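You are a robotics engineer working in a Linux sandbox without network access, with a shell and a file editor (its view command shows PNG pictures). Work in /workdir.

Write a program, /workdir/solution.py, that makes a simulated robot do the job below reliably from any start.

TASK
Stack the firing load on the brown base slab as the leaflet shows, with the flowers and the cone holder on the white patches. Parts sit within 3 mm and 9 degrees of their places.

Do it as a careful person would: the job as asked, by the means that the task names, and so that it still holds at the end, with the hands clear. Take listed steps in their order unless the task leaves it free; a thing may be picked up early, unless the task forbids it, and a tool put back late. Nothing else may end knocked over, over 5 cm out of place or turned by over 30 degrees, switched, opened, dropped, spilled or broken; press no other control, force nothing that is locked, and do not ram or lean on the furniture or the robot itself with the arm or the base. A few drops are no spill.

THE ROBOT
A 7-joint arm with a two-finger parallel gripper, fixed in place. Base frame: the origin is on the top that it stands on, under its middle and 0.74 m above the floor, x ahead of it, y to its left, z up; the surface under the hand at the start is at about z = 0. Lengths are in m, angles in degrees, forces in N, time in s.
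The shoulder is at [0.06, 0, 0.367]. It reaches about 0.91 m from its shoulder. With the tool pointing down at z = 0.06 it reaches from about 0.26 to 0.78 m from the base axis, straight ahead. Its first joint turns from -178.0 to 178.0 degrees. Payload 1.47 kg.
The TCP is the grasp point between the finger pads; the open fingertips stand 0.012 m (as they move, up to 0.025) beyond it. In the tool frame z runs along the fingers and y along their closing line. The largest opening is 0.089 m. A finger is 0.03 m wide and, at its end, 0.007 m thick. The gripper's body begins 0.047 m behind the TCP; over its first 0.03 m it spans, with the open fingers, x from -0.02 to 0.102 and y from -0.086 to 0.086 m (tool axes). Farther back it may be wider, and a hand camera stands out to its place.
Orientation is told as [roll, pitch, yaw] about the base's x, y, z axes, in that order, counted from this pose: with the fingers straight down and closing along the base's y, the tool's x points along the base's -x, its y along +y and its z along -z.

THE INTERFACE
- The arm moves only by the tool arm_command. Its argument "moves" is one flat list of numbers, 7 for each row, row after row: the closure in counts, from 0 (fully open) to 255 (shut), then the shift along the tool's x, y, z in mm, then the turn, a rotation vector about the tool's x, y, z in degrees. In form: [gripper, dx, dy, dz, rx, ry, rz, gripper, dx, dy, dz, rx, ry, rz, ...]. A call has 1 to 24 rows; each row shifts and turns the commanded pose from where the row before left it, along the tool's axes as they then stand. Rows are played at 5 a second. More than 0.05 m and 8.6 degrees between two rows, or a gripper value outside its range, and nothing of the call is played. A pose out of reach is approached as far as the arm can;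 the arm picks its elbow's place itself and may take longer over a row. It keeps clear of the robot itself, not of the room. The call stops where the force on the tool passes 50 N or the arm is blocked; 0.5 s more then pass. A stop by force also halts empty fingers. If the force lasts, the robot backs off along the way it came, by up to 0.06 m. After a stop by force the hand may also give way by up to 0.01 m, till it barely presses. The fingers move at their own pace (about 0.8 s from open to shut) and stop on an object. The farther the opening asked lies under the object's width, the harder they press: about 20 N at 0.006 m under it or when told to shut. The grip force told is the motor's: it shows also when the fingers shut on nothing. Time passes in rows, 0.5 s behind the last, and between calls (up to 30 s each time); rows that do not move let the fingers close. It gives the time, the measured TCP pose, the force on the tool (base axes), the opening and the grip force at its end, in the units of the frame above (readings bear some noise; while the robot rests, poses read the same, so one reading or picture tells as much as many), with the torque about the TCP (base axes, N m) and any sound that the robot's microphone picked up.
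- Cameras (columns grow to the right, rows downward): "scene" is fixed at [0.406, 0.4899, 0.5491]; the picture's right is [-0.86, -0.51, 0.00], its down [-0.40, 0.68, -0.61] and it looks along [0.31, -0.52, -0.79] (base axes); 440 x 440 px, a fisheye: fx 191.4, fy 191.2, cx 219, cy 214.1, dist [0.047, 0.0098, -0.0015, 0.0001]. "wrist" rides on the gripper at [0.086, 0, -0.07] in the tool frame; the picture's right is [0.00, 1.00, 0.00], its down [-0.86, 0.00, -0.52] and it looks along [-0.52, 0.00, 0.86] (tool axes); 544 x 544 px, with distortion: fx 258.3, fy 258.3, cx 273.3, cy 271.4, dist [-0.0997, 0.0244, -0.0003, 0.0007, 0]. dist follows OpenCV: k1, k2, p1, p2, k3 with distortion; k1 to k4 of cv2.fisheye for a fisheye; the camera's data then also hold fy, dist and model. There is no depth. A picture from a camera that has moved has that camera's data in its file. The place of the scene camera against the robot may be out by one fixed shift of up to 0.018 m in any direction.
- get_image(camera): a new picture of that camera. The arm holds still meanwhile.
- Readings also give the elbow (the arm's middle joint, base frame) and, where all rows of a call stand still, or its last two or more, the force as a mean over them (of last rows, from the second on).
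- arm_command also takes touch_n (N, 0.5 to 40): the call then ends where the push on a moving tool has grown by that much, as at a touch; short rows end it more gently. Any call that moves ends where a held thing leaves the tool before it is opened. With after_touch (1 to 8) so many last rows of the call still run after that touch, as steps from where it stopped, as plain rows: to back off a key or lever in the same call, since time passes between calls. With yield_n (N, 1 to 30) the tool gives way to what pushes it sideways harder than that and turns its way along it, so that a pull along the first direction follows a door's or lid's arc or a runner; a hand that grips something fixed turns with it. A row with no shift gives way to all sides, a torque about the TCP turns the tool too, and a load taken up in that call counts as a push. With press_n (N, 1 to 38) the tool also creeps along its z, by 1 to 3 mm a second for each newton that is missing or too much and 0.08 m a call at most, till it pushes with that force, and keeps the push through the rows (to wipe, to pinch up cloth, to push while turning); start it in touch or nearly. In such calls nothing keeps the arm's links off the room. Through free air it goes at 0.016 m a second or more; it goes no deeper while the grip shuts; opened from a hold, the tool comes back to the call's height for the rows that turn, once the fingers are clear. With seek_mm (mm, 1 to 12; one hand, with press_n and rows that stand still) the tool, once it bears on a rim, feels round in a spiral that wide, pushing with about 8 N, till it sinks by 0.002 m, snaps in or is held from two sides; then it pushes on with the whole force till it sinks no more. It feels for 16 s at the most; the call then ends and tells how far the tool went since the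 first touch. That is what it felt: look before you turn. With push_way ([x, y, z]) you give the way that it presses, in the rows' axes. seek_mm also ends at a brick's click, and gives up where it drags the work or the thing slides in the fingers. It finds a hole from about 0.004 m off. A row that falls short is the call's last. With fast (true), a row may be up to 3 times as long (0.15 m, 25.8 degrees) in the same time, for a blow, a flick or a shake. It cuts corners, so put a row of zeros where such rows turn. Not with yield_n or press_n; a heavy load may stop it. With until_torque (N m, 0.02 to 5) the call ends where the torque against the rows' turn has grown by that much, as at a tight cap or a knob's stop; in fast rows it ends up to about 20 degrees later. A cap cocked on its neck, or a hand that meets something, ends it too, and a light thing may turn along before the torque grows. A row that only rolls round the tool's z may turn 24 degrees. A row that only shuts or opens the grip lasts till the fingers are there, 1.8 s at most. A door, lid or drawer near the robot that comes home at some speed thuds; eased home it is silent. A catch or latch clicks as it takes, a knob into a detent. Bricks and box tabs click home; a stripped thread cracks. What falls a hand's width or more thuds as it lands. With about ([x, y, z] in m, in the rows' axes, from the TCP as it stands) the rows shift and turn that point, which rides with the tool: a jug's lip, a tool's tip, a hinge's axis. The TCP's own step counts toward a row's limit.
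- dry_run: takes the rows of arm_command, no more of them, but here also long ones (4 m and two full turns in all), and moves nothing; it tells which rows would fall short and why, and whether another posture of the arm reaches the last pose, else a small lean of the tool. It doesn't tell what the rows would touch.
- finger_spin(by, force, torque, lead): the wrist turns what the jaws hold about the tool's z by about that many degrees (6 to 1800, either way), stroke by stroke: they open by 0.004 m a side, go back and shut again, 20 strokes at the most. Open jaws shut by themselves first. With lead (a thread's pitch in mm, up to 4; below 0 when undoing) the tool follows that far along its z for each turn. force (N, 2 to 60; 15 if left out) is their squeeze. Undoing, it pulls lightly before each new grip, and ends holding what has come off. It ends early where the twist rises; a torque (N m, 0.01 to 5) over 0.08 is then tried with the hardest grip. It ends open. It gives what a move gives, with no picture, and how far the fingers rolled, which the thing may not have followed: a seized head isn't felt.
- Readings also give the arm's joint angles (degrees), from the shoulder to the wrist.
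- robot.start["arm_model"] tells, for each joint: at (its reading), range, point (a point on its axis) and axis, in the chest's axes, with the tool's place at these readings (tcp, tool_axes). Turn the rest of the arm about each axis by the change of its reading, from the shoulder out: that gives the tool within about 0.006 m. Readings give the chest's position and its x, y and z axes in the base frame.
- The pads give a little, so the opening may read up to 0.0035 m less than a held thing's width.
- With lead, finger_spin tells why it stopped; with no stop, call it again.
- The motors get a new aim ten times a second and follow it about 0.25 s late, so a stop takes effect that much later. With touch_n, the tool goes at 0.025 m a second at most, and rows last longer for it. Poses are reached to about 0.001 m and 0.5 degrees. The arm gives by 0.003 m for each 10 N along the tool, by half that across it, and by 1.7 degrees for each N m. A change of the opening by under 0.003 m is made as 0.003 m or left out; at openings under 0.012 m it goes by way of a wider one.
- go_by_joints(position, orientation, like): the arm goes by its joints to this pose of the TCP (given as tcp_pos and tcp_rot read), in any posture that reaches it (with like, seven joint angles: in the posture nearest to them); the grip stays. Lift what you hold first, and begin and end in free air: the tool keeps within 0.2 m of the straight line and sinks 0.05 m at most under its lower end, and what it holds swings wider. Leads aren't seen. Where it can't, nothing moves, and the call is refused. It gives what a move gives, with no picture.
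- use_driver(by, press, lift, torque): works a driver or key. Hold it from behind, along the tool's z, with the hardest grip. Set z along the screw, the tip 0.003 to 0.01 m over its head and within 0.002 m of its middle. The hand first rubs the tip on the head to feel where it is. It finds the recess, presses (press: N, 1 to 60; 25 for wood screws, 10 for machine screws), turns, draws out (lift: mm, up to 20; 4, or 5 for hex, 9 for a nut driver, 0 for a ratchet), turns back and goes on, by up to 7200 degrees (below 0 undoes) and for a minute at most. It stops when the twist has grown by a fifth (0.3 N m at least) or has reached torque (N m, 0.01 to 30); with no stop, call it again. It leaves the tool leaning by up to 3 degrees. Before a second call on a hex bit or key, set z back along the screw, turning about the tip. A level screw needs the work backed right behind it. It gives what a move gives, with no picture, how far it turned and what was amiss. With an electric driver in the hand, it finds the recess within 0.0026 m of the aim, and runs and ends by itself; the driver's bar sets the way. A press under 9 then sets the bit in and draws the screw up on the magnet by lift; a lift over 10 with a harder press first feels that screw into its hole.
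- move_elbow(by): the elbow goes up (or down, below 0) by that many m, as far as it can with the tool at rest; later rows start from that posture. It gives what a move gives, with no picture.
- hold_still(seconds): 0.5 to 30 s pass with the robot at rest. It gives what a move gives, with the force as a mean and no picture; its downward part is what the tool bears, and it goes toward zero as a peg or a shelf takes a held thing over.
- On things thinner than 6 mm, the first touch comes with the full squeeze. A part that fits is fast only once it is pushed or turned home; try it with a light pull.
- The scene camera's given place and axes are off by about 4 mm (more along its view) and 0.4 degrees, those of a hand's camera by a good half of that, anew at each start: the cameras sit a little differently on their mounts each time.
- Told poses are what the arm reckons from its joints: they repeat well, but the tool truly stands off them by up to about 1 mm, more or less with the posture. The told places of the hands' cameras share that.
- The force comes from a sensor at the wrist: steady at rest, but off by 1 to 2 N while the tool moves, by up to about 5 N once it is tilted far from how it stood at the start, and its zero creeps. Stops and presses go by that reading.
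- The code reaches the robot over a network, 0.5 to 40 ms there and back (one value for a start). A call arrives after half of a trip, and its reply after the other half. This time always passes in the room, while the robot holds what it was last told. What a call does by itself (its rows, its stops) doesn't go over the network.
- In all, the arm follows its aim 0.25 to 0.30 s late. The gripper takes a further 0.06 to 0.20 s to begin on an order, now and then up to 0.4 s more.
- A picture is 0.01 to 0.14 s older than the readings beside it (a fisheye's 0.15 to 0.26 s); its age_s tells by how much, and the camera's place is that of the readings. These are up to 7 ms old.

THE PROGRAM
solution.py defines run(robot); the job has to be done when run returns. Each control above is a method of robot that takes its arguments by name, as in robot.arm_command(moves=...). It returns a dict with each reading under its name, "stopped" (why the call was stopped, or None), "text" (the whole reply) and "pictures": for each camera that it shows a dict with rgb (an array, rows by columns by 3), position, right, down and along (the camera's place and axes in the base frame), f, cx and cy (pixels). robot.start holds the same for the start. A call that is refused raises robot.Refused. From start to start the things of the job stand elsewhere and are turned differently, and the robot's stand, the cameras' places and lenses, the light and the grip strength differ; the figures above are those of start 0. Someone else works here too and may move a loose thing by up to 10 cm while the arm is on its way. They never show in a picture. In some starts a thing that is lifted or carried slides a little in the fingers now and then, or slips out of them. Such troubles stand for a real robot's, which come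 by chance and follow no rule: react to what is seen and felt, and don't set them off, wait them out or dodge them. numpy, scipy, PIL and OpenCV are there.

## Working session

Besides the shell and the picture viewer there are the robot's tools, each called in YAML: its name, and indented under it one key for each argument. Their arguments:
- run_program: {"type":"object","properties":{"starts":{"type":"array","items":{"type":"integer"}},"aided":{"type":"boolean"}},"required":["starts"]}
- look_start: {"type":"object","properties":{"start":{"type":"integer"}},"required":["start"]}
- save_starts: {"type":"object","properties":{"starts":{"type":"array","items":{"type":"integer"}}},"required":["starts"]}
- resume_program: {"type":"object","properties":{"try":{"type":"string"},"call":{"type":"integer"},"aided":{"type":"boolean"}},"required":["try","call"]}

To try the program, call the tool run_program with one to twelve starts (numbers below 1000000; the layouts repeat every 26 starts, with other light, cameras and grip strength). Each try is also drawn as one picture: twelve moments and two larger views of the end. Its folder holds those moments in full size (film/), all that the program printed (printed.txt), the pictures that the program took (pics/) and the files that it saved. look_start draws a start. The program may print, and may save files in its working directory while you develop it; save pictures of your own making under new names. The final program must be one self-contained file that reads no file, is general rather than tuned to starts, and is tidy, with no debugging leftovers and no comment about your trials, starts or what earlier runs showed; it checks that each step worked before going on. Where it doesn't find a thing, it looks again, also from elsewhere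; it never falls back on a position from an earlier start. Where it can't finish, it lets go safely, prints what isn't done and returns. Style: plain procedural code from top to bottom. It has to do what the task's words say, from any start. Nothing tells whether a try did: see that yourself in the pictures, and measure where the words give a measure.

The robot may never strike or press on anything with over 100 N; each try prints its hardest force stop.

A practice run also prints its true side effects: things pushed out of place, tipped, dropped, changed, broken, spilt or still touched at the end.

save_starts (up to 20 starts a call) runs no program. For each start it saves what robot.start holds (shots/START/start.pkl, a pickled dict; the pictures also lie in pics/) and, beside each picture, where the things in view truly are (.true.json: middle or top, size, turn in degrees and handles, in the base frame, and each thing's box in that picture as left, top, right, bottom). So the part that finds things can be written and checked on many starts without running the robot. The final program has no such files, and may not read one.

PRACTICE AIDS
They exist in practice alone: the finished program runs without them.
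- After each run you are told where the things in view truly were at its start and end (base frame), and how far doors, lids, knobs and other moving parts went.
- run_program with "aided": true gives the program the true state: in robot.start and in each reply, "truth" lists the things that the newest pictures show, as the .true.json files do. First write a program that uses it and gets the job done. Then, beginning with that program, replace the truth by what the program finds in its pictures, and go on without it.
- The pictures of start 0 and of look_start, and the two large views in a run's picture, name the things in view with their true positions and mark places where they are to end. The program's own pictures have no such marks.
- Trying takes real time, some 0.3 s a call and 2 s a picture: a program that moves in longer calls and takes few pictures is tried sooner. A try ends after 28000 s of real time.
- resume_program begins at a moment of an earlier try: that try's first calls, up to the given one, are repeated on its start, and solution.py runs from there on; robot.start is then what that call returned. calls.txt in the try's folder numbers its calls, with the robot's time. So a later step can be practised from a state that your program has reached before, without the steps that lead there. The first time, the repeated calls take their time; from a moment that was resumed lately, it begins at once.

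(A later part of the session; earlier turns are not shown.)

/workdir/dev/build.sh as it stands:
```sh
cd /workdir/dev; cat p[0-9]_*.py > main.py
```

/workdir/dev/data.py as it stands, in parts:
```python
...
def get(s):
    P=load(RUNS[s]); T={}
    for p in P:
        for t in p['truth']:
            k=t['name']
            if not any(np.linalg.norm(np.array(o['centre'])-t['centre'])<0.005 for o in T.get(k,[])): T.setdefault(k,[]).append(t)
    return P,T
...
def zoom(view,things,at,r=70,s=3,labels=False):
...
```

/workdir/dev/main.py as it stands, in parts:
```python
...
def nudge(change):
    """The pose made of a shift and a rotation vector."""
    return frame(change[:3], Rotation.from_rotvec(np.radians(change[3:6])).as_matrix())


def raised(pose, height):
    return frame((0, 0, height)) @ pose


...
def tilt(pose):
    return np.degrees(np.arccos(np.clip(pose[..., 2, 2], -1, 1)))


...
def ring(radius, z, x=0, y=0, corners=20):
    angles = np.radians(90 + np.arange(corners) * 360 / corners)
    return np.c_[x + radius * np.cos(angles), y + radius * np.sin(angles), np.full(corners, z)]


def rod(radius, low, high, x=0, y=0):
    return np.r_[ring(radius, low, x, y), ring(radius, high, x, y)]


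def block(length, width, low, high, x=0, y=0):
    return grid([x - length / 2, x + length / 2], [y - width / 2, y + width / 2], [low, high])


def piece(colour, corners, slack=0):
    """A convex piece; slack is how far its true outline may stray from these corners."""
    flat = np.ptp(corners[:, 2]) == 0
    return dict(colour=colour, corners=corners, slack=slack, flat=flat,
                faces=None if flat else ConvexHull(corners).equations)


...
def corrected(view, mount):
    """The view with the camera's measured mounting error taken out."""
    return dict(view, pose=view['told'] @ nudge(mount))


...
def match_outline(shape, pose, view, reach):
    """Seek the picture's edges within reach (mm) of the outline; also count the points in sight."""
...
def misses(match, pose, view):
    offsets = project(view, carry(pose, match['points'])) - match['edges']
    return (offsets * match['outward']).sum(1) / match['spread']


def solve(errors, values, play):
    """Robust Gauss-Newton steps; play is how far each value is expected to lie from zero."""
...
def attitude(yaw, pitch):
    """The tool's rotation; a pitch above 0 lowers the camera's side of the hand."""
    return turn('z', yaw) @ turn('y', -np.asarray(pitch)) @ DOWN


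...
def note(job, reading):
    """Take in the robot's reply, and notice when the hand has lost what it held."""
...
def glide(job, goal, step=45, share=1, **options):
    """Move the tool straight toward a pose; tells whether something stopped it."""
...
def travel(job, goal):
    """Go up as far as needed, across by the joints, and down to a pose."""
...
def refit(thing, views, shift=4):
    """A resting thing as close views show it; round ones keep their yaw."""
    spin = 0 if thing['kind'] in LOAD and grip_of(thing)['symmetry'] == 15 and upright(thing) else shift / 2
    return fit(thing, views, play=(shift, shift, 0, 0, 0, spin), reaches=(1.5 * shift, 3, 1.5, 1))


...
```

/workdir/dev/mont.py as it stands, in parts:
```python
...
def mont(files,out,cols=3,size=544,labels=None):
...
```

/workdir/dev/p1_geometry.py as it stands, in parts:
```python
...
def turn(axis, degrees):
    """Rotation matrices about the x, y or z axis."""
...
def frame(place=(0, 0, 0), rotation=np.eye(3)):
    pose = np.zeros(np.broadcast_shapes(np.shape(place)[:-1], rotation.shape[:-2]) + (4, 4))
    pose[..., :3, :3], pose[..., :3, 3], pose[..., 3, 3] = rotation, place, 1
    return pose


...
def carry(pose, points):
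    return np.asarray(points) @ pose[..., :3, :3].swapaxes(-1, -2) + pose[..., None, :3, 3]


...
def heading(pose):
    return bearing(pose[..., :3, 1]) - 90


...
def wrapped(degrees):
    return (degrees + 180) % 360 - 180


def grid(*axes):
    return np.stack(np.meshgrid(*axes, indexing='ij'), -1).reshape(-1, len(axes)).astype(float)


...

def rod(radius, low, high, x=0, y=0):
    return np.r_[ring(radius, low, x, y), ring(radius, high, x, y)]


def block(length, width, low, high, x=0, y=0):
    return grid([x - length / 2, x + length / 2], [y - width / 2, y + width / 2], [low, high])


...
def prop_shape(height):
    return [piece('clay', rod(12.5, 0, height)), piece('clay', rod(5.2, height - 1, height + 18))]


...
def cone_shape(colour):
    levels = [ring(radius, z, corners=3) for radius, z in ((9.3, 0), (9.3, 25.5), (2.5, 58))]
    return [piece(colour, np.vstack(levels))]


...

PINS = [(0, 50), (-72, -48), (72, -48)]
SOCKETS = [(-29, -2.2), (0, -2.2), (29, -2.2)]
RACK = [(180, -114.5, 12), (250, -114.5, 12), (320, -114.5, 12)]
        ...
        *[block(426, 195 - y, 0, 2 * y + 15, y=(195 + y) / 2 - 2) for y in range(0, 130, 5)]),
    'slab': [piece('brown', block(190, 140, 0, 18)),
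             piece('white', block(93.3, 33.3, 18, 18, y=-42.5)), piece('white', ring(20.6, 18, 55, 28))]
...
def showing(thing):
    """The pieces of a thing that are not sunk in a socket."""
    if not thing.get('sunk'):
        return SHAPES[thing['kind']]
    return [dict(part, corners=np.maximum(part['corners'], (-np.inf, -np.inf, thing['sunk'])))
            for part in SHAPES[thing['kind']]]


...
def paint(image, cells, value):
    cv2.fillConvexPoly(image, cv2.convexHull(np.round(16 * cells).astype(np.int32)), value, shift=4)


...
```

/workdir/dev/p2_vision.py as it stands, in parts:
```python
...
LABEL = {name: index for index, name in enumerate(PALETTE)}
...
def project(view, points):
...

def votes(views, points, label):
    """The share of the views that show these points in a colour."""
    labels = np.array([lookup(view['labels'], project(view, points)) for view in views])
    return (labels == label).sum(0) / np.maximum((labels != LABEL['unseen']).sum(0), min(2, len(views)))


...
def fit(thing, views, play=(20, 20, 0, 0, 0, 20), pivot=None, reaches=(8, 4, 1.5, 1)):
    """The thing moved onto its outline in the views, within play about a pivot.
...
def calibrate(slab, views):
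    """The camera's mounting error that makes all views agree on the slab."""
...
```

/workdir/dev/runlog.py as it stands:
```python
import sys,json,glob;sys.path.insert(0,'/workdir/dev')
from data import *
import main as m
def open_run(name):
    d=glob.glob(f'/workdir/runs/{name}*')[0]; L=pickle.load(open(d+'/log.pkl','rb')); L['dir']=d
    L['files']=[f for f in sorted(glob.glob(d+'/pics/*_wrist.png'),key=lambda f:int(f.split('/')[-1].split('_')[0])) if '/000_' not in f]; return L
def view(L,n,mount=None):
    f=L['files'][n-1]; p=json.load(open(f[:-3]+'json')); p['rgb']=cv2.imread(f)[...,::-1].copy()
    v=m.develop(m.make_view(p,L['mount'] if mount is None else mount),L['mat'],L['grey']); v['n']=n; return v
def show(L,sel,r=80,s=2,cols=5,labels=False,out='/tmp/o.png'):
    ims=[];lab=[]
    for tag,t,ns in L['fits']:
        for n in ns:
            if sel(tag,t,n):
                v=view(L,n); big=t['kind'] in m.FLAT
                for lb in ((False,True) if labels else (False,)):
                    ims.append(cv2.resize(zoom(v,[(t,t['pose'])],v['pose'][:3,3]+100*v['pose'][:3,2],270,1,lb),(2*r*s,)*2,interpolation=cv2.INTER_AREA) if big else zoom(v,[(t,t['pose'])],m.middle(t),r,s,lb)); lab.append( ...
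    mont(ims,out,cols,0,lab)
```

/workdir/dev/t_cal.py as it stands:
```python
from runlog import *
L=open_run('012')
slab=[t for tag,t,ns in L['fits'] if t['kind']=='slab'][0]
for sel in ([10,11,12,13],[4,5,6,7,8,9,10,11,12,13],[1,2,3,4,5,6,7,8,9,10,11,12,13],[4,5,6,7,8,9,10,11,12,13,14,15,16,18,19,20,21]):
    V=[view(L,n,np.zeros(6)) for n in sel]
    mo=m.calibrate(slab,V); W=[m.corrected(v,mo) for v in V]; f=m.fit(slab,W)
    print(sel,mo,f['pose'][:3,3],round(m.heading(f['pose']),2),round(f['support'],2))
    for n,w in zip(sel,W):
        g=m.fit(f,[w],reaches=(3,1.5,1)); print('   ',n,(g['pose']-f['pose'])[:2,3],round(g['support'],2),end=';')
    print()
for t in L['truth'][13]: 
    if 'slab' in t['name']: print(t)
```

View /tmp/o.png

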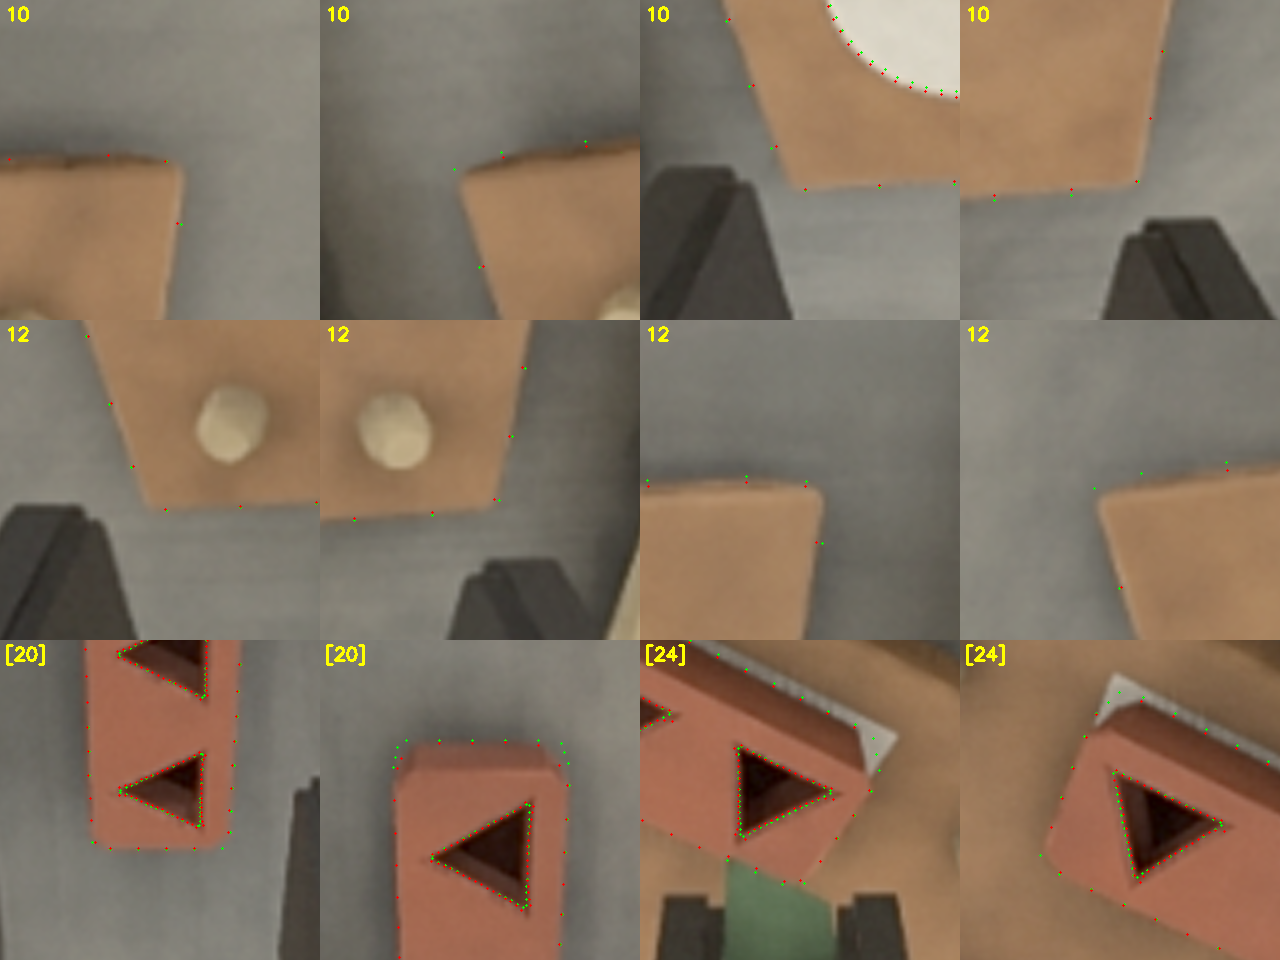

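```bash
cd /workdir/dev; cat > t_shape.py <<'E'
from runlog import *
from main import piece,block,ring,rod
L=open_run('012')
MO=np.array([-0.66,-1.1,-2.7,0.02,0.31,0.07])
VV={}
def V(n):
    if n not in VV: VV[n]=view(L,n,MO)
    return VV[n]
def shape_fit(make,p0,pplay,groups,mount_play=np.zeros(6),names=''):
    # groups: (pose, view numbers, play)
    global MO
    n=len(p0); p0=np.array(p0,float); x=np.zeros(n+6+6*len(groups)); play=np.r_[pplay,mount_play,np.concatenate([g[2] for g in groups])].astype(float)
    for reach in (3,2,1.5,1.2,1.2,1.2):
        sh=make(*(p0+x[:n])); M=[]
        for gi,(T,ns,_) in enumerate(groups):
            for k in ns:
                v=m.corrected(V(k),MO+x[n:n+6]); P=T@m.nudge(x[n+6+6*gi:n+12+6*gi]); a=m.match_outline(sh,P,v,reach)
                if a is None or not len(a['points']): continue
                # express points as convex combos of two corners
                C=np.vstack([q['corners'] for q in sh]); own=np.concatenate([[i]*len(q['corners']) for i,q in enumerate(sh)]); I,J=np.triu_indices(len(C),1); k2=own[I]==own[J]; I,J=I[k2],J[k2]
                d=C[J]-C[I]; t=np.clip(((a['points'][:,None]-C[I])*d).sum(-1)/((d*d).sum(-1)+1e-9),0,1); e=np.linalg.norm(C[I]+t[...,None]*d-a['points'][:,None],axis=-1)+1e-6*np.linalg.norm(d,axis=1); b=e.argmin(1)
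                M.append((gi,k,a,I[b],J[b],t[np.arange(len(b)),b]))
        def errors(x):
            C=np.vstack([q['corners'] for q in make(*(p0+x[:n]))]); out=[]
            for gi,k,a,I,J,t in M:
                out.append(m.misses(dict(a,points=C[I]+t[:,None]*(C[J]-C[I])),groups[gi][0]@m.nudge(x[n+6+6*gi:n+12+6*gi]),m.corrected(V(k),MO+x[n:n+6])))
            return np.concatenate(out)
        x=m.solve(errors,x,play)
    print(' '.join(f'{a}={b:.2f}' for a,b in zip(names.split(),p0+x[:n])),'| mount',MO+x[n:n+6],'med',np.median(abs(errors(x))).round(3),len(errors(x)))
    return p0+x[:n],[g[0]@m.nudge(x[n+6+6*gi:n+12+6*gi]) for gi,g in enumerate(groups)]
def get_fit(kind,n,tag='refit'): return [t['pose'] for tg,t,ns in L['fits'] if t['kind']==kind and ns[0]==n and tg==tag][0]
PL=(5,5,0,0,0,3); PR=(5,5,0,0,0,0)
if __name__=='__main__':
    def slab(l,w,pl,pw,px,py,r,cx,cy,r0,r1,h,ax,ay,by):
        return [piece('brown',block(l,w,0,18)),piece('white',block(pl,pw,18,18,px,py)),piece('white',ring(r,18,cx,cy))]+[piece('clay',np.r_[ring(r0,18,*a),ring(r1,18+h,*a)]) for a in ((0,by),(-ax,ay),(ax,ay))]
    for mp in ((4,4,4,.5,.5,.5),):
      for zp in (0.01,1):
        shape_fit(slab,[189,139,92,32,0,-42.5,21.2,55,28,5.5,4.5,9,72,-48,50],[2]*15,[(get_fit('slab',18),[4,5,6,7,8,9,10,11,12,13,15,16,18],(5,5,zp,.1,.1,3))],mp,'l w pl pw px py r cx cy r0 r1 h ax ay by')
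    def holder(l,w,h,c,r,p,y): return [piece('red',np.r_[block(l-2*c,w,0,h),block(l,w-2*c,0,h)])]+[piece('red',ring(r,h,a,y,3)) for a in (-p,0,p)]
    shape_fit(holder,[86,26,15,3,10.5,29,-2.2],[2]*7,[(get_fit('holder',20),[5,6,7,8,20],PL),(get_fit('holder',22),[22,24],PL)],names='l w h c r p y')
    def board(l,w,c,r,cx,cy): return [piece('clay',np.r_[block(l-2*c,w,0,9),block(l,w-2*c,0,9)])]+[piece('white',ring(r,9,a,cy)) for a in (-cx,cx)]
    shape_fit(board,[180,134,8,21,54.3,18.4],[2]*6,[(get_fit('board',41),[4,5,41],PL),(get_fit('board',43),[43,48],PL),(get_fit('board',65),[4,5,65],PL),(get_fit('board',67),[67],PL)],names='l w c r cx cy')
    def prop(r,h,r0,r1,ph): return [piece('clay',rod(r,0,h)),piece('clay',np.r_[ring(r0,h-1),ring(r1,h+ph)])]
    shape_fit(prop,[12.5,70,5.2,5.2,18],[2]*5,[(get_fit('tall prop',n),[7,8,9,14,15,16,n],PR) for n in (32,35,38)],names='r h r0 r1 ph')
    shape_fit(prop,[12.5,52,5.2,5.2,18],[2]*5,[(get_fit('short prop',n),[7,8,9,14,15,16,44,45,46,n],PR) for n in (56,59,62)],names='r h r0 r1 ph')
    for k,n in (('green',23),('white',26),('blue',29)):
        def cone(r,r1,h1,r2,h,ty): return [piece(k,np.r_[ring(r,8,corners=3),ring(r1,h1,corners=3),ring(r2,h,0,ty,3)])]
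        shape_fit(cone,[9.3,9.3,25.5,2.5,58,0],[2]*6,[(get_fit(k+' cone',n),[8,9,14,15,16,17,23,n],PL)],names='r r1 h1 r2 h ty')
E
time python t_shape.py
```

```text
l=188.34 w=138.53 pl=92.19 pw=32.26 px=0.05 py=-42.03 r=21.22 cx=55.05 cy=27.85 r0=5.24 r1=4.65 h=7.94 ax=71.84 ay=-46.74 by=50.03 | mount [-0.71 -1.41 -2.07  0.01  0.33  0.04] med 0.411 2953
l=188.37 w=138.56 pl=92.19 pw=32.26 px=0.04 py=-42.02 r=21.22 cx=55.03 cy=27.87 r0=5.25 r1=4.64 h=7.95 ax=71.82 ay=-46.71 by=50.03 | mount [-0.67 -0.68 -3.08  0.06  0.32  0.04] med 0.381 2955
l=86.01 w=25.95 h=14.01 c=3.16 r=10.28 p=29.02 y=-2.09 | mount [-0.66 -1.1  -2.7   0.02  0.31  0.07] med 0.366 1153
l=179.77 w=133.54 c=7.90 r=21.22 cx=54.00 cy=18.04 | mount [-0.66 -1.1  -2.7   0.02  0.31  0.07] med 0.355 1167
r=12.51 h=69.40 r0=6.58 r1=4.95 ph=17.54 | mount [-0.66 -1.1  -2.7   0.02  0.31  0.07] med 0.504 996
r=12.49 h=51.67 r0=6.57 r1=4.90 ph=17.67 | mount [-0.66 -1.1  -2.7   0.02  0.31  0.07] med 0.558 1209
r=9.58 r1=9.07 h1=27.31 r2=2.47 h=58.42 ty=0.07 | mount [-0.66 -1.1  -2.7   0.02  0.31  0.07] med 0.471 321
r=9.23 r1=9.27 h1=25.95 r2=2.43 h=58.29 ty=-0.36 | mount [-0.66 -1.1  -2.7   0.02  0.31  0.07] med 0.398 307
r=9.56 r1=9.25 h1=26.43 r2=2.39 h=58.47 ty=-0.09 | mount [-0.66 -1.1  -2.7   0.02  0.31  0.07] med 0.31 285
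real	0m13.274s
user	0m15.118s
sys	0m0.636s
```

```bash
cd /workdir/dev; python - <<'E'
from runlog import *
L=open_run('012')
seen={}
for n,T in L['truth'].items():
    for t in T or []:
        k=(t['name'],tuple(t['centre']))
        if k not in seen and any(w in t['name'] for w in ('cone','holder','slab')): seen[k]=1; print(n,t['name'],t['centre'],t['size'],t.get('yaw'),t.get('tilt'),t.get('foot_top_z'))
for t in L['truth'][67]: print(t['name'],t['centre'],t['size'],t.get('yaw'),t.get('tilt'),t.get('foot_top_z'))
E
```

```text
1 kiln base slab [0.562, -0.016, 0.026] [0.19, 0.14, 0.027] -43.0 0 [0.012, 0.039]
1 cone holder [0.633, 0.096, 0.02] [0.086, 0.026, 0.015] 135.0 0 [0.012, 0.027]
1 green firing cone [0.408, 0.324, 0.041] [0.016, 0.014, 0.058] 135.0 0 [0.012, 0.07]
1 white firing cone [0.507, 0.225, 0.041] [0.016, 0.014, 0.058] 135.0 0 [0.012, 0.07]
1 blue firing cone [0.458, 0.274, 0.041] [0.016, 0.014, 0.058] 135.0 0 [0.012, 0.07]
21 cone holder [0.532, -0.047, 0.068] [0.086, 0.026, 0.015] -43.0 0 [0.06, 0.076]
22 cone holder [0.534, -0.049, 0.038] [0.086, 0.026, 0.015] -43.0 0 [0.03, 0.045]
24 cone holder [0.534, -0.048, 0.038] [0.086, 0.026, 0.015] -43.0 0 [0.03, 0.045]
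24 green firing cone [0.513, -0.03, 0.103] [0.016, 0.014, 0.058] -43.0 1 [0.073, 0.132]
25 cone holder [0.536, -0.052, 0.038] [0.086, 0.026, 0.015] -43.0 0 [0.03, 0.045]
25 green firing cone [0.514, -0.032, 0.063] [0.016, 0.014, 0.058] -43.0 0 [0.034, 0.092]
27 white firing cone [0.535, -0.051, 0.101] [0.016, 0.014, 0.058] -43.0 1 [0.072, 0.13]
28 cone holder [0.537, -0.053, 0.038] [0.086, 0.026, 0.015] -43.0 0 [0.03, 0.045]
28 green firing cone [0.515, -0.033, 0.063] [0.016, 0.014, 0.058] -43.0 0 [0.034, 0.092]
28 white firing cone [0.537, -0.053, 0.063] [0.016, 0.014, 0.058] -43.0 0 [0.034, 0.092]
30 blue firing cone [0.56, -0.073, 0.104] [0.016, 0.014, 0.058] -43.0 0 [0.075, 0.133]
31 cone holder [0.538, -0.054, 0.038] [0.086, 0.026, 0.015] -43.0 0 [0.03, 0.045]
31 green firing cone [0.516, -0.034, 0.063] [0.016, 0.014, 0.058] -43.0 0 [0.034, 0.092]
31 white firing cone [0.538, -0.054, 0.063] [0.016, 0.014, 0.058] -43.0 0 [0.034, 0.092]
31 blue firing cone [0.56, -0.074, 0.063] [0.016, 0.014, 0.058] -43.0 0 [0.034, 0.092]
kiln base slab [0.562, -0.016, 0.026] [0.19, 0.14, 0.027] -43.0 0 [0.012, 0.039]
tall kiln prop [0.478, -0.002, 0.074] [0.025, 0.025, 0.088] 77.0 0 [0.03, 0.118]
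tall kiln prop [0.597, 0.021, 0.074] [0.025, 0.025, 0.088] -97.0 0 [0.03, 0.118]
tall kiln prop [0.584, -0.099, 0.074] [0.025, 0.025, 0.088] -103.0 0 [0.03, 0.118]
kiln shelf board [0.563, -0.016, 0.105] [0.18, 0.134, 0.009] -43.0 0 [0.1, 0.109]
short kiln prop [0.584, -0.1, 0.144] [0.025, 0.025, 0.07] 79.0 0 [0.109, 0.179]
short kiln prop [0.597, 0.02, 0.144] [0.025, 0.025, 0.07] 96.0 0 [0.109, 0.179]
short kiln prop [0.479, -0.002, 0.144] [0.025, 0.025, 0.07] 152.0 0 [0.109, 0.179]
kiln shelf board [0.564, -0.016, 0.166] [0.18, 0.134, 0.009] -43.0 0 [0.161, 0.17]
unfired rose [0.621, -0.034, 0.048] [0.041, 0.045, 0.036] 0.0 0 [0.03, 0.066]
unfired dahlia [0.535, 0.035, 0.125] [0.048, 0.05, 0.031] 169.0 0 [0.109, 0.14]
unfired peony [0.614, -0.04, 0.127] [0.045, 0.044, 0.036] -180.0 0 [0.109, 0.145]
cone holder [0.538, -0.054, 0.038] [0.086, 0.026, 0.015] -43.0 0 [0.03, 0.045]
kiln ware board [0.555, 0.018, 0.012] [0.84, 0.33, 0.024] 135.0 0 [0.0, 0.024]
firing load leaflet [0.373, -0.206, 0.133] [0.42, 0.193, 0.265] 135.0 0 [0.0, 0.265]
```

```bash
cd /workdir/dev; python - <<'E'
import re
s=open('p1_geometry.py').read()
s=s.replace('''def rod(radius, low, high, x=0, y=0):
    return np.r_[ring(radius, low, x, y), ring(radius, high, x, y)]


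def block(length, width, low, high, x=0, y=0):
    return grid([x - length / 2, x + length / 2], [y - width / 2, y + width / 2], [low, high])
''','''def rod(radius, low, high, x=0, y=0, taper=0):
    return np.r_[ring(radius, low, x, y), ring(radius - taper, high, x, y)]


def block(length, width, low, high, x=0, y=0):
    return grid([x - length / 2, x + length / 2], [y - width / 2, y + width / 2], [low, high])


def chamfered(length, width, height, chamfer):
    return np.r_[block(length - 2 * chamfer, width, 0, height), block(length, width - 2 * chamfer, 0, height)]
''')
s=s.replace("return [piece('clay', rod(12.5, 0, height)), piece('clay', rod(5.2, height - 1, height + 18))]","return [piece('clay', rod(12.5, 0, height - 0.5)), piece('clay', rod(6.5, height - 1, height + 17.6, taper=1.6))]")
s=s.replace("((9.3, 0), (9.3, 25.5), (2.5, 58))","((9.3, 0), (9.3, 26), (2.4, 58.2))")
s=s.replace("PINS = [(0, 50), (-72, -48), (72, -48)]","PINS = [(0, 50), (-72, -47), (72, -47)]")
s=s.replace("SOCKETS = [(-29, -2.2), (0, -2.2), (29, -2.2)]","SOCKETS = [(-29, -2.1), (0, -2.1), (29, -2.1)]")
a=s.index("    'slab': [piece("); b=s.index("    'tall prop'")
s=s[:a]+'''    'slab': [piece('brown', block(188.4, 138.6, 0, 18)),
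             piece('white', block(92.2, 32.2, 18, 18, y=-42)), piece('white', ring(21.2, 18, 55, 28))]
            + [piece('clay', rod(5.25, 18, 26, *pin, taper=0.6)) for pin in PINS],
    'board': [piece('clay', chamfered(179.8, 133.6, 9, 8))] + [piece('white', ring(21.2, 9, x, 18)) for x in (-54, 54)],
    'holder': [piece('red', chamfered(86, 26, 14.5, 3))] + [piece('red', ring(10.3, 14.5, *at, 3)) for at in SOCKETS],
'''+s[b:]
open('p1_geometry.py','w').write(s)
s=open('p2_vision.py').read()
s=s.replace('''def votes(views''','''def blanked(view, things):
    """The view with these things taken as unseen, since they hide what is behind them."""
    hidden = np.zeros_like(view['labels'])
    for thing in things:
        for part in showing(thing):
            paint(hidden, project(view, carry(thing['pose'], part['corners'])).clip(-2000, 2000), 1)
    return dict(view, labels=np.where(cv2.dilate(hidden, np.ones((5, 5))), LABEL['unseen'], view['labels']))


def votes(views''')
open('p2_vision.py','w').write(s)
E
sh build.sh; python t_cal.py; cat > t_hand.py <<'E'
from runlog import *
L=open_run('012')
slab=[t for tag,t,ns in L['fits'] if t['kind']=='slab'][0]
V=[view(L,n,np.zeros(6)) for n in (10,11,12,13)]
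mo=m.calibrate(slab,V)
if len(sys.argv)>1: mo=np.array(eval(sys.argv[1]))
slab=m.fit(slab,[m.corrected(v,mo) for v in V]); S=np.linalg.inv(slab['pose'])
CAM=None
for tag,t,ns in L['fits']:
    v=view(L,ns[0],mo)
    if tag=='hand':
        ax=np.array([[0,1,0],[-0.857,0,-0.515],[-0.515,0,0.857]]).T
        tool=v['told']@np.linalg.inv(m.frame((86,0,-70),ax)); R=m.turn('z',m.heading(tool))
        pivot=m.frame(m.carry(tool,[(0,0,12)])[0],R)
        up=dict(t,pose=m.frame(t['pose'][:3,3],m.turn('z',m.heading(t['pose'])))) if t['kind']!='board' else t
        f=m.fit(up,[v],(3,3,3,0,2*(t['kind'] not in m.FLOWERS),0),pivot,(4,2,1,1))
        print(ns,'hand',t['kind'],f"{f['support']:.2f}",m.carry(np.linalg.inv(pivot),[f['pose'][:3,3]])[0],m.Rotation.from_matrix(f['pose'][:3,:3]@m.turn('z',-m.heading(f['pose']))).as_rotvec(degrees=True)@R)
    elif ns[0] in (19,22,24,25,27,28,30,31,34,37,40,43,49,55,58,61,64,67) or t['kind']=='slab':
        f=m.refit(t,[v]); E=S@f['pose']; print(ns,t['kind'],f"{f['support']:.2f}",E[:3,3],f'{m.wrapped(m.heading(E)):.1f}')
E
python t_hand.py
```

```text
[10, 11, 12, 13] [-0.15 -1.59 -2.29 -0.04  0.15  0.23] [562.25 -15.65  12.  ] -42.88 0.9
    10 [-0.13  0.01] 0.84;    11 [0.04 0.06] 0.9;    12 [-0.02 -0.06] 0.97;    13 [ 0.06 -0.04] 0.9;
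[4, 5, 6, 7, 8, 9, 10, 11, 12, 13] [-0.59 -1.15 -2.8   0.01  0.29  0.05] [562.27 -15.74  12.  ] -42.6 0.9
    4 [-0.42  0.32] 0.91;    5 [-0.35 -0.13] 0.97;    6 [ 0.32 -0.12] 0.95;    7 [ 0.24 -0.2 ] 0.98;    8 [ 0.49 -0.24] 0.96;    9 [ 0.34 -1.29] 0.99;    10 [0.08 0.19] 0.84;    11 [-0.13  0.31] 0.91;    12 [-0.19 -0.13] 0.93;    13 [ 0.25 -0.26] 0.87;
[1, 2, 3, 4, 5, 6, 7, 8, 9, 10, 11, 12, 13] [-0.57 -0.96 -2.98  0.02  0.29  0.06] [562.32 -15.76  12.  ] -42.59 0.83
    1 [ 1.1  -1.43] 0.79;    2 [-0.04  0.7 ] 0.84;    3 [0.64 0.72] 0.76;    4 [-0.55  0.39] 0.92;    5 [-0.45 -0.19] 0.97;    6 [ 0.34 -0.2 ] 0.94;    7 [ 0.22 -0.41] 0.98;    8 [ 0.52 -0.52] 0.95;    9 [ 0.45 -1.49] 0.99;    10 [0.12 0.29] 0.84;    11 [-0.29  0.39] 0.91;    12 [-0.3  -0.21] 0.91;    13 [ 0.34 -0.36] 0.86;
[4, 5, 6, 7, 8, 9, 10, 11, 12, 13, 14, 15, 16, 18, 19, 20, 21] [-0.66 -1.06 -2.96  0.02  0.29  0.05] [562.25 -15.77  12.  ] -42.6 0.74
    4 [-0.46  0.45] 0.91;    5 [-0.36 -0.09] 0.97;    6 [ 0.41 -0.09] 0.94;    7 [ 0.32 -0.29] 0.98;    8 [ 0.63 -0.39] 0.95;    9 [ 0.51 -1.33] 0.99;    10 [0.15 0.19] 0.85;    11 [-0.11  0.39] 0.91;    12 [-0.21 -0.1 ] 0.91;    13 [ 0.28 -0.32] 0.86;    14 [0. 0.] 0;    15 [ 0.29 -1.04] 0.9;    16 [ 1.07 -2.34] 0.65;    18 [-0.16 -0.02] 0.59;    19 [-0.28  0.78] 0.6;    20 [ 0.27 -0.57] 0.79;    21 [-0.54  0.02] 0.41;
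{'name': 'kiln base slab', 'centre': [0.562, -0.016, 0.026], 'size': [0.19, 0.14, 0.027], 'yaw': -43.0, 'tilt': 0, 'foot_top_z': [0.012, 0.039]}
[18] hand rose 1.00 [ -0.75  -0.35 -13.63] [0. 0. 0.]
[18] slab 0.55 [ 0.13 -0.09  0.  ] 0.1
[19] rose 1.00 [54.28 27.63 18.  ] 44.9
[19] slab 0.63 [-0.41  0.38  0.  ] 0.1
[21] hand holder 0.80 [  1.02   0.05 -16.01] [-0.   -1.58  0.  ]
[21] slab 0.43 [ 0.04 -0.72 -0.  ] 0.1
[22] holder 0.96 [  1.83 -42.59  18.  ] -0.4
[22] slab 0.61 [ 0.81  0.52 -0.  ] 0.0
[24] hand green cone 0.76 [  0.86  -1.91 -31.58] [0.   0.28 0.  ]
[24] holder 0.94 [  1.   -43.25  18.  ] -0.3
[25] green cone 0.92 [-24.22 -46.98  22.  ] -0.6
[25] holder 0.67 [  4.94 -44.14  18.  ] -0.7
[27] hand white cone 0.37 [  1.     2.3  -30.77] [-0.   -1.46  0.  ]
[27] holder 0.64 [  5.27 -43.96  18.  ] -0.3
[28] white cone 0.88 [  7.47 -46.05  22.  ] -0.7
[28] holder 0.46 [  6.73 -43.74  18.  ] -0.1
[30] hand blue cone 0.57 [  0.87   2.4  -29.37] [-0.   -0.37  0.  ]
[30] holder 0.38 [  6.31 -44.38  18.  ] 0.1
[31] blue cone 0.98 [ 38.19 -45.69  22.  ] -0.9
[31] holder 0.23 [  7.96 -43.55  18.  ] 0.0
[33] hand tall prop 0.52 [  0.74   0.22 -56.33] [-0.   -0.57  0.  ]
[33] slab 0.64 [ 0.51 -0.39 -0.  ] -0.1
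[34] tall prop 0.95 [ 0.15 50.38 18.  ] -0.3
[34] slab 0.44 [ 0.17  0.58 -0.  ] 0.1
[36] hand tall prop 0.56 [  0.33   0.07 -55.87] [-0.   -0.97  0.  ]
[36] slab 0.41 [ 0.14 -0.38 -0.  ] -0.0
[37] tall prop 0.89 [-72.09 -47.98  18.  ] 0.3
[37] slab 0.27 [ 0.2  -0.68 -0.  ] 0.1
[39] hand tall prop 0.46 [  2.06   0.14 -56.04] [-0.   -1.48  0.  ]
[39] slab 0.34 [ 0.07  0.58 -0.  ] 0.1
[40] tall prop 0.85 [ 72.41 -46.86  18.  ] 180.0
[40] slab 0.28 [ 0.54  0.35 -0.  ] 0.1
[42] hand board 0.78 [  1.61  -2.25 -12.85] [-0.09 -4.91  0.  ]
[43] board 0.84 [-0.11  0.98 88.  ] 0.0
[43] slab 0.05 [ 0.63 -1.42 -0.  ] 0.5
[48] hand dahlia 0.97 [  0.29   0.27 -15.31] [ 0.  0. -0.]
[49] dahlia 1.00 [-54.31  19.04  97.  ] 0.0
[49] board 0.77 [ 0.41  0.58 88.  ] 0.0
[54] hand peony 0.64 [  0.5    0.12 -14.66] [ 0.  0. -0.]
[55] peony 0.67 [54.86 19.18 97.  ] 104.9
[55] board 0.51 [ 0.23  1.26 88.  ] 0.1
[57] hand short prop 0.53 [  0.77   0.54 -37.15] [ 0.  -1.9 -0. ]
[58] short prop 0.37 [ 0.95 50.66 97.  ] -0.2
[58] board 0.50 [ 0.68  1.49 88.  ] -0.0
[60] hand short prop 0.55 [  0.09   0.32 -45.82] [-0.    1.43 -0.01]
[61] short prop 0.38 [-71.07 -46.64  97.  ] 0.1
[61] board 0.42 [ 0.59  1.05 88.  ] 0.1
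[63] hand short prop 0.72 [  0.19   0.18 -43.2 ] [-0.    1.61 -0.01]
[64] short prop 0.68 [ 72.06 -47.09  97.  ] 0.0
[64] board 0.57 [ 0.49  1.48 88.  ] -0.0
[66] hand board 0.92 [-0.43  2.83 -9.1 ] [0. 0. 0.]
[67] board 0.92 [  1.46   1.46 149.  ] 0.0
[67] board 0.14 [ 0.56  1.41 88.  ] -0.1
```

```bash
cd /workdir/dev; cat > t_hand2.py <<'E'
from runlog import *
L=open_run('012')
mo=np.array([-0.62,-1.1,-2.85,0.015,0.29,0.05])
ax=np.array([[0,1,0],[-0.857,0,-0.515],[-0.515,0,0.857]]).T
for tag,t,ns in L['fits']:
    if t['kind'] in ('slab','board') or ns[0]>40: continue
    v=view(L,ns[0],mo); tool=v['told']@np.linalg.inv(m.frame((86,0,-70),ax)); R=m.turn('z',m.heading(tool))
    pivot=m.frame(m.carry(tool,[(0,0,12)])[0],R)
    if tag=='hand':
        up=dict(t,pose=m.frame(t['pose'][:3,3],m.turn('z',m.heading(t['pose']))))
        f=m.fit(up,[v],(3,3,3,0,2*(t['kind'] not in m.FLOWERS),0),pivot,(4,2,1,1))
    else: f=m.refit(t,[v])
    print(ns,tag,t['kind'],f"{f['support']:.2f}",m.carry(np.linalg.inv(pivot),[f['pose'][:3,3]])[0],'then',m.carry(np.linalg.inv(pivot),[t['pose'][:3,3]])[0],'tool',tool[:3,3],f'{m.tilt(tool):.2f}')
E
python t_hand2.py; sed -n 60,140p ../runs/012_start0/calls.txt | awk '{printf "%s:%s:%s ", $1,$2,substr($4,1,3)}'
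```

```text
[17] refit rose 0.89 [  0.55   0.06 -78.47] then [  0.12   0.12 -78.47] tool [388.47 226.78 102.47] 180.00
[18] hand rose 1.00 [ -0.66  -0.44 -13.05] then [  0.12  -0.26 -14.64] tool [622.24 -32.53  86.84] 180.00
[19] refit rose 1.00 [  0.5   -0.45 -64.86] then [  0.08  -0.38 -64.86] tool [620.36 -32.46 106.86] 180.00
[20] refit holder 0.98 [  0.71   4.04 -80.38] then [  0.14   4.08 -80.38] tool [629.88  94.02 104.38] 180.00
[21] hand holder 0.82 [  0.99  -0.08 -15.23] then [  0.49  -0.01 -15.13] tool [532.41 -45.91  86.72] 180.00
[22] refit holder 0.96 [ -0.61  -0.72 -65.97] then [ -1.19  -0.74 -65.97] tool [533.12 -47.65 107.97] 178.48
[23] refit green cone 0.94 [ -2.38  -1.9  -92.83] then [ -2.61  -1.83 -92.83] tool [411.   322.4  116.83] 180.00
[24] hand green cone 0.80 [  0.92  -2.   -30.97] then [ -0.35  -1.82 -29.54] tool [509.97 -28.86 114.42] 180.00
[24] refit holder 0.94 [-12.97 -27.56 -72.42] then [-13.65 -27.62 -72.42] tool [509.97 -28.86 114.42] 180.00
[25] refit green cone 0.92 [ -2.53  -2.34 -79.04] then [ -2.78  -2.25 -79.04] tool [510.86 -30.31 125.04] 180.00
[25] refit holder 0.70 [-14.56 -29.28 -83.04] then [-13.91 -27.19 -83.04] tool [510.86 -30.31 125.04] 180.00
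[26] refit white cone 0.90 [ -0.6    3.94 -92.38] then [ -0.87   4.03 -92.38] tool [505.8  223.01 116.38] 180.00
[27] hand white cone 0.37 [  1.14   2.2  -30.28] then [  0.41   2.26 -29.56] tool [534.64 -50.23 114.27] 180.00
[27] refit holder 0.64 [ -1.66  -0.22 -72.26] then [ -2.35  -0.22 -72.26] tool [534.64 -50.23 114.27] 180.00
[28] refit white cone 0.89 [ -1.89   2.24 -80.08] then [ -2.14   2.33 -80.08] tool [536.16 -51.05 126.08] 180.00
[28] refit holder 0.46 [ -1.3   -0.05 -84.08] then [ -1.98  -0.02 -84.08] tool [536.16 -51.05 126.08] 180.00
[29] refit blue cone 0.92 [  0.02   3.64 -92.13] then [ -0.31   3.72 -92.13] tool [456.49 273.21 116.13] 180.00
[30] hand blue cone 0.57 [  0.91   2.31 -28.73] then [ -0.07   2.32 -27.66] tool [558.94 -71.87 115.09] 180.00
[30] refit holder 0.38 [ 29.89   0.89 -73.09] then [ 29.3    0.9  -73.09] tool [558.94 -71.87 115.09] 180.00
[31] refit blue cone 0.98 [ -2.16   1.81 -77.99] then [ -2.24   1.92 -77.99] tool [558.52 -72.   124.  ] 180.00
[31] refit holder 0.24 [ 27.84  -0.31 -81.99] then [ 27.45  -0.3  -81.99] tool [558.52 -72.   124.  ] 180.00
[32] refit tall prop 0.84 [  -2.2    -2.13 -120.92] then [  -2.71   -2.05 -120.92] tool [345.14 186.21 144.92] 180.00
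[33] hand tall prop 0.51 [  0.83   0.16 -55.89] then [  0.06   0.43 -54.93] tool [598.08  19.27 137.69] 180.00
[34] refit tall prop 0.97 [  -1.57    1.43 -106.96] then [  -2.27    1.49 -106.96] tool [597.27  18.58 148.96] 179.62
[35] refit tall prop 0.97 [  -1.13   -1.51 -120.61] then [  -2.23   -1.45 -120.61] tool [ 479.45 -116.4   144.61] 180.00
[36] hand tall prop 0.56 [  0.33  -0.02 -55.21] then [ -0.41   0.19 -54.43] tool [478.44  -3.52 137.58] 180.00
[37] refit tall prop 0.90 [  -1.91    1.4  -105.75] then [  -2.69    1.48 -105.75] tool [477.81  -4.66 147.75] 178.70
[38] refit tall prop 1.00 [  -2.08   -1.28 -121.12] then [  -3.24   -1.21 -121.12] tool [292.08 233.75 145.12] 180.00
[39] hand tall prop 0.45 [  1.91  -0.   -55.11] then [  1.64   0.1  -55.32] tool [ 583.48 -102.09  137.31] 180.00
[40] refit tall prop 0.88 [  -0.25   -0.11 -106.24] then [  -1.21   -0.05 -106.24] tool [582.68 -98.67 148.25] 180.00
60:88.5:get 61:89.4:arm 62:90.2:arm 63:93.5:arm 64:94.3:arm 65:95.1:arm 66:95.9:arm 67:96.7:arm 68:97.9:arm 69:98.9:arm 70:100.1:arm 71:104.1:go_ 72:105.1:arm 73:105.1:get 74:106.4:arm 75:107.2:arm 76:108.0:arm 77:108.9:arm 78:109.9:arm 79:111.2:arm 80:112.4:arm 81:113.8:arm 82:113.8:get 83:115.1:arm 84:115.9:arm 85:118.3:go_ 86:119.1:arm 87:119.1:get 88:120.0:arm 89:120.8:arm 90:121.6:arm 91:122.4:arm 92:125.7:arm 93:126.5:arm 94:127.2:arm 95:128.1:arm 96:129.1:arm 97:130.1:arm 98:131.2:arm 99:134.6:go_ 100:135.6:arm 101:135.6:get 102:136.9:arm 103:137.8:arm 104:138.6:arm 105:139.3:arm 106:140.2:arm 107:141.6:arm 108:142.4:arm 109:143.2:arm 110:144.0:arm 111:144.8:arm 112:145.6:arm 113:146.4:arm 114:147.8:arm 115:148.6:arm 116:149.3:arm 117:150.2:arm 118:150.9:arm 119:151.8:arm 120:152.6:arm 121:154.7:arm 122:155.9:arm 123:157.3:arm 124:157.4:get 125:158.4:arm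 126:159.3:arm 127:164.1:go_ 128:164.9:arm 129:164.9:get 130:165.8:arm 131:166.6:arm 132:167.4:arm 133:170.6:arm 134:171.4:arm 135:172.6:arm 136:173.8:arm 137:174.9:arm 138:178.5:go_ 139:179.5:arm 140:179.5:get 
```

```bash
cd /workdir; cat > solution.py <<'E'
import sys,time; sys.path.insert(0,'/workdir/dev')
import numpy as np, main as m
np.set_printoptions(precision=1,suppress=True,linewidth=200)
def run(robot):
    job = dict(robot=robot, held=None, grip=0, grey=None, mount=np.zeros(6), failed=[], things=[dict(kind='robot',pose=np.eye(4))])
    m.note(job,robot.start)
    out=open('o.txt','w')
    def rep(tag,G):
        T=job['tool']; e=T[:3,3]-G[:3,3]; r=m.Rotation.from_matrix(T[:3,:3]@G[:3,:3].T).as_rotvec(degrees=True)
        print(tag,e,r,f'{time.time()-t0[0]:.1f}s',file=out); t0[0]=time.time()
    t0=[time.time()]
    def still(G): m.note(job,robot.hold_still(seconds=0.6)); rep('   still',G)
    for place,yaw in (((535,-50,230),-44),):
        G=m.frame(place,m.attitude(yaw,0))
        m.travel(job,G); rep('travel',G); still(G)
        for k in range(2):
            G=m.raised(G,-40); m.glide(job,G,step=10); rep('down40',G); still(G)
            for i in range(3): m.glide(job,G,share=0.7); rep(' settle',G)
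            for i in range(3):
                G=m.raised(G,-6); m.glide(job,G,step=3,touch_n=4); rep('slow6',G)
            G=m.raised(G,58); m.glide(job,G,step=15); rep('up58',G); still(G)
        print('zero rows',file=out)
        for i in range(2): m.note(job,robot.arm_command(moves=[0,0,0,0,0,0,0])); rep(' zero',G)
        print('open loop',file=out)
        G=job['tool']
        for d in ((0,0,10),(0,0,10),(0,0,10),(0,0,-10),(0,0,-10),(0,0,-10),(.5,0,0),(.5,0,0),(.5,0,0),(.5,0,0),(0,.5,0),(0,.5,0),(0,.5,0),(0,.5,0)):
            G=G@m.frame(d); m.note(job,robot.arm_command(moves=[0,*d,0,0,0])); rep(str(d),G)
        robot.get_image(camera='wrist'); rep('pic',G)
    out.close()
E
```

```text
(no output)
```

run_program:
  starts: [0]

```text
start 0: the program ran to its end; ended at 42 s after 39 calls; force stops 0; side effects: none; picture: runs/013_start0/film.png
truly, at the start (base frame, m): kiln base slab middle [0.562, -0.016, 0.026], turned -43.0 degrees; tall kiln prop middle [0.482, -0.117, 0.056], turned -102.0 degrees; tall kiln prop middle [0.348, 0.187, 0.056], turned 81.0 degrees; tall kiln prop middle [0.295, 0.234, 0.056], turned -99.0 degrees; kiln shelf board middle [0.791, -0.1, 0.029], turned 135.0 degrees; short kiln prop middle [0.282, 0.081, 0.047], turned -109.0 degrees; short kiln prop middle [0.387, 0.404, 0.047], turned -93.0 degrees; short kiln prop middle [0.259, 0.141, 0.047], turned -28.0 degrees; kiln shelf board middle [0.674, -0.217, 0.029], turned 135.0 degrees; unfired rose middle [0.389, 0.227, 0.03], turned 135.0 degrees; unfired dahlia middle [0.308, 0.326, 0.028], turned 4.0 degrees; unfired peony middle [0.577, 0.199, 0.03], turned -107.0 degrees; cone holder middle [0.633, 0.096, 0.02], turned 135.0 degrees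; green firing cone middle [0.408, 0.324, 0.041], turned 135.0 degrees; white firing cone middle [0.507, 0.225, 0.041], turned 135.0 degrees; blue firing cone middle [0.458, 0.274, 0.041], turned 135.0 degrees
truly, at the end (base frame, m): kiln base slab middle [0.562, -0.016, 0.026], turned -43.0 degrees; tall kiln prop middle [0.482, -0.117, 0.056], turned -102.0 degrees; tall kiln prop middle [0.348, 0.187, 0.056], turned 81.0 degrees; tall kiln prop middle [0.295, 0.234, 0.056], turned -99.0 degrees; kiln shelf board middle [0.791, -0.1, 0.029], turned 135.0 degrees; short kiln prop middle [0.282, 0.081, 0.047], turned -109.0 degrees; short kiln prop middle [0.387, 0.404, 0.047], turned -93.0 degrees; short kiln prop middle [0.259, 0.141, 0.047], turned -28.0 degrees; kiln shelf board middle [0.674, -0.217, 0.029], turned 135.0 degrees; unfired rose middle [0.389, 0.227, 0.03], turned 135.0 degrees; unfired dahlia middle [0.308, 0.326, 0.028], turned 4.0 degrees; unfired peony middle [0.577, 0.199, 0.03], turned -107.0 degrees; cone holder middle [0.633, 0.096, 0.02], turned 135.0 degrees; kiln ware board middle [0.555, 0.018, 0.012], turned 135.0 degrees; firing load leaflet middle [0.373, -0.206, 0.133], turned 135.0 degrees
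```

```bash
cd /workdir; cat runs/013_start0/o.txt | tr '\n' '|' | sed -E 's/ +/ /g; s/\| /; /g; s/\|/\n/g'
```

```text
travel [ 0.7 -0.1 -0.2] [0.1 0. 0.1] 5.3s; still [ 0.3 -0.1 -0.3] [ 0. 0. -0.1] 1.4s
down40 [-0.4 0.2 0.8] [ 0.1 0.1 -0.1] 1.1s; still [-0.5 0. 0.6] [ 0. 0. -0.1] 0.8s; settle [0.2 0.6 0.5] [ 0. 0. -0.1] 0.7s; settle [-0.7 -0.1 -0.4] [ 0.1 -0.1 0.5] 0.9s; settle [0.5 0.3 0.2] [0. 0. 0.] 1.1s
slow6 [-0.2 -0.3 -0.2] [0. 0. 0.] 1.1s
slow6 [-0.2 -0.3 -0.4] [0. 0. 0.] 0.9s
slow6 [-0.1 0.6 0.3] [0. 0. 0.] 0.9s
up58 [-0.1 -0.6 0.4] [ 0.1 -0.1 0. ] 1.2s; still [-0.1 -0.6 0.1] [0. 0. 0.] 1.3s
down40 [ 0. -0.2 -0.4] [0.1 0.1 0. ] 1.4s; still [ 0.2 -0.3 0.1] [ 0.1 -0.1 0. ] 1.0s; settle [ 0.2 -0.3 0. ] [ 0.1 -0.1 0. ] 0.7s; settle [ 0.2 -0.3 0. ] [ 0.1 -0.1 0. ] 0.7s; settle [ 0.6 1.4 -0.1] [-0.2 0.3 0. ] 1.0s
slow6 [-1.2 -0.5 -0.3] [ 0.1 -0.1 0. ] 1.0s
slow6 [ 1.1 -0.5 -0.1] [0. 0. 0.] 0.9s
slow6 [-0.3 0.7 -0.5] [0. 0. 0.] 1.0s
up58 [-0.3 0. 0.7] [ 0.1 -0.1 0. ] 1.1s; still [-0.3 0. 0.2] [0. 0. 0.] 1.2s
zero rows; zero [-0.3 0. 0.2] [ 0.1 -0.1 0. ] 0.6s; zero [-0.3 0. 0.2] [ 0.1 -0.1 0. ] 0.6s
open loop
(0, 0, 10) [ 0.3 -0.5 0.2] [0. 0. 0.] 0.6s
(0, 0, 10) [ 0.2 -0.5 0.2] [-0.1 0.1 0. ] 0.6s
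(0, 0, 10) [ 0.2 -0.4 0.2] [0. 0. 0.] 0.6s
(0, 0, -10) [ 0.1 -0. 0.3] [0. 0. 0.] 1.0s
(0, 0, -10) [0.2 0.3 0.6] [0. 0. 0.] 0.7s
(0, 0, -10) [ 0. -0.8 0.2] [ 0. 0. -0.1] 0.6s
(0.5, 0, 0) [ 0.8 -0.2 0.5] [0. 0. 0.] 0.6s
(0.5, 0, 0) [0.4 0.1 0.5] [0. 0. 0.] 0.6s
(0.5, 0, 0) [ 0.7 -0.6 0.3] [0. 0. 0.] 0.6s
(0.5, 0, 0) [0.7 0.2 0.1] [0. 0. 0.] 0.6s
(0, 0.5, 0) [ 0.4 -0.2 0.1] [0. 0. 0.] 1.0s
(0, 0.5, 0) [ 0. -0.6 0.1] [0. 0. 0.] 0.7s
(0, 0.5, 0) [ 0.5 -0.4 0.2] [-0.1 0.1 0. ] 0.6s
(0, 0.5, 0) [ 0. -0.8 0.3] [0. 0. 0.] 0.7s
pic [ 0. -0.8 0.3] [0. 0. 0.] 0.9s
```

```bash
cd /workdir/dev; python - <<'E'
from runlog import *
L=open_run('012')
mo=np.array([-0.62,-1.1,-2.85,0.015,0.29,0.05])
ims=[];lab=[]
for n,k in ((23,'green'),(24,'green'),(25,'green'),(27,'white'),(30,'blue'),(31,'blue')):
    t=[t for t in L['truth'][n] if t['name'].startswith(k)][0]; print(n,t)
    c=np.array(t['centre'])*1000
    T=m.frame(c,m.turn('z',t['yaw']))@m.frame((0,-2.33,-29.1))
    v=view(L,n,mo); th=dict(kind=k+' cone')
    ims.append(zoom(v,[(th,T)],c,70,3)); lab.append(str(n))
mont(ims,'/tmp/o.png',3,0,lab)
E
```

```text
23 {'name': 'green firing cone', 'centre': [0.408, 0.324, 0.041], 'size': [0.016, 0.014, 0.058], 'yaw': 135.0, 'tilt': 0, 'foot_top_z': [0.012, 0.07]}
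24 {'name': 'green firing cone', 'centre': [0.513, -0.03, 0.103], 'size': [0.016, 0.014, 0.058], 'yaw': -43.0, 'tilt': 1, 'foot_top_z': [0.073, 0.132]}
25 {'name': 'green firing cone', 'centre': [0.514, -0.032, 0.063], 'size': [0.016, 0.014, 0.058], 'yaw': -43.0, 'tilt': 0, 'foot_top_z': [0.034, 0.092]}
27 {'name': 'white firing cone', 'centre': [0.535, -0.051, 0.101], 'size': [0.016, 0.014, 0.058], 'yaw': -43.0, 'tilt': 1, 'foot_top_z': [0.072, 0.13]}
30 {'name': 'blue firing cone', 'centre': [0.56, -0.073, 0.104], 'size': [0.016, 0.014, 0.058], 'yaw': -43.0, 'tilt': 0, 'foot_top_z': [0.075, 0.133]}
31 {'name': 'blue firing cone', 'centre': [0.56, -0.074, 0.063], 'size': [0.016, 0.014, 0.058], 'yaw': -43.0, 'tilt': 0, 'foot_top_z': [0.034, 0.092]}
```

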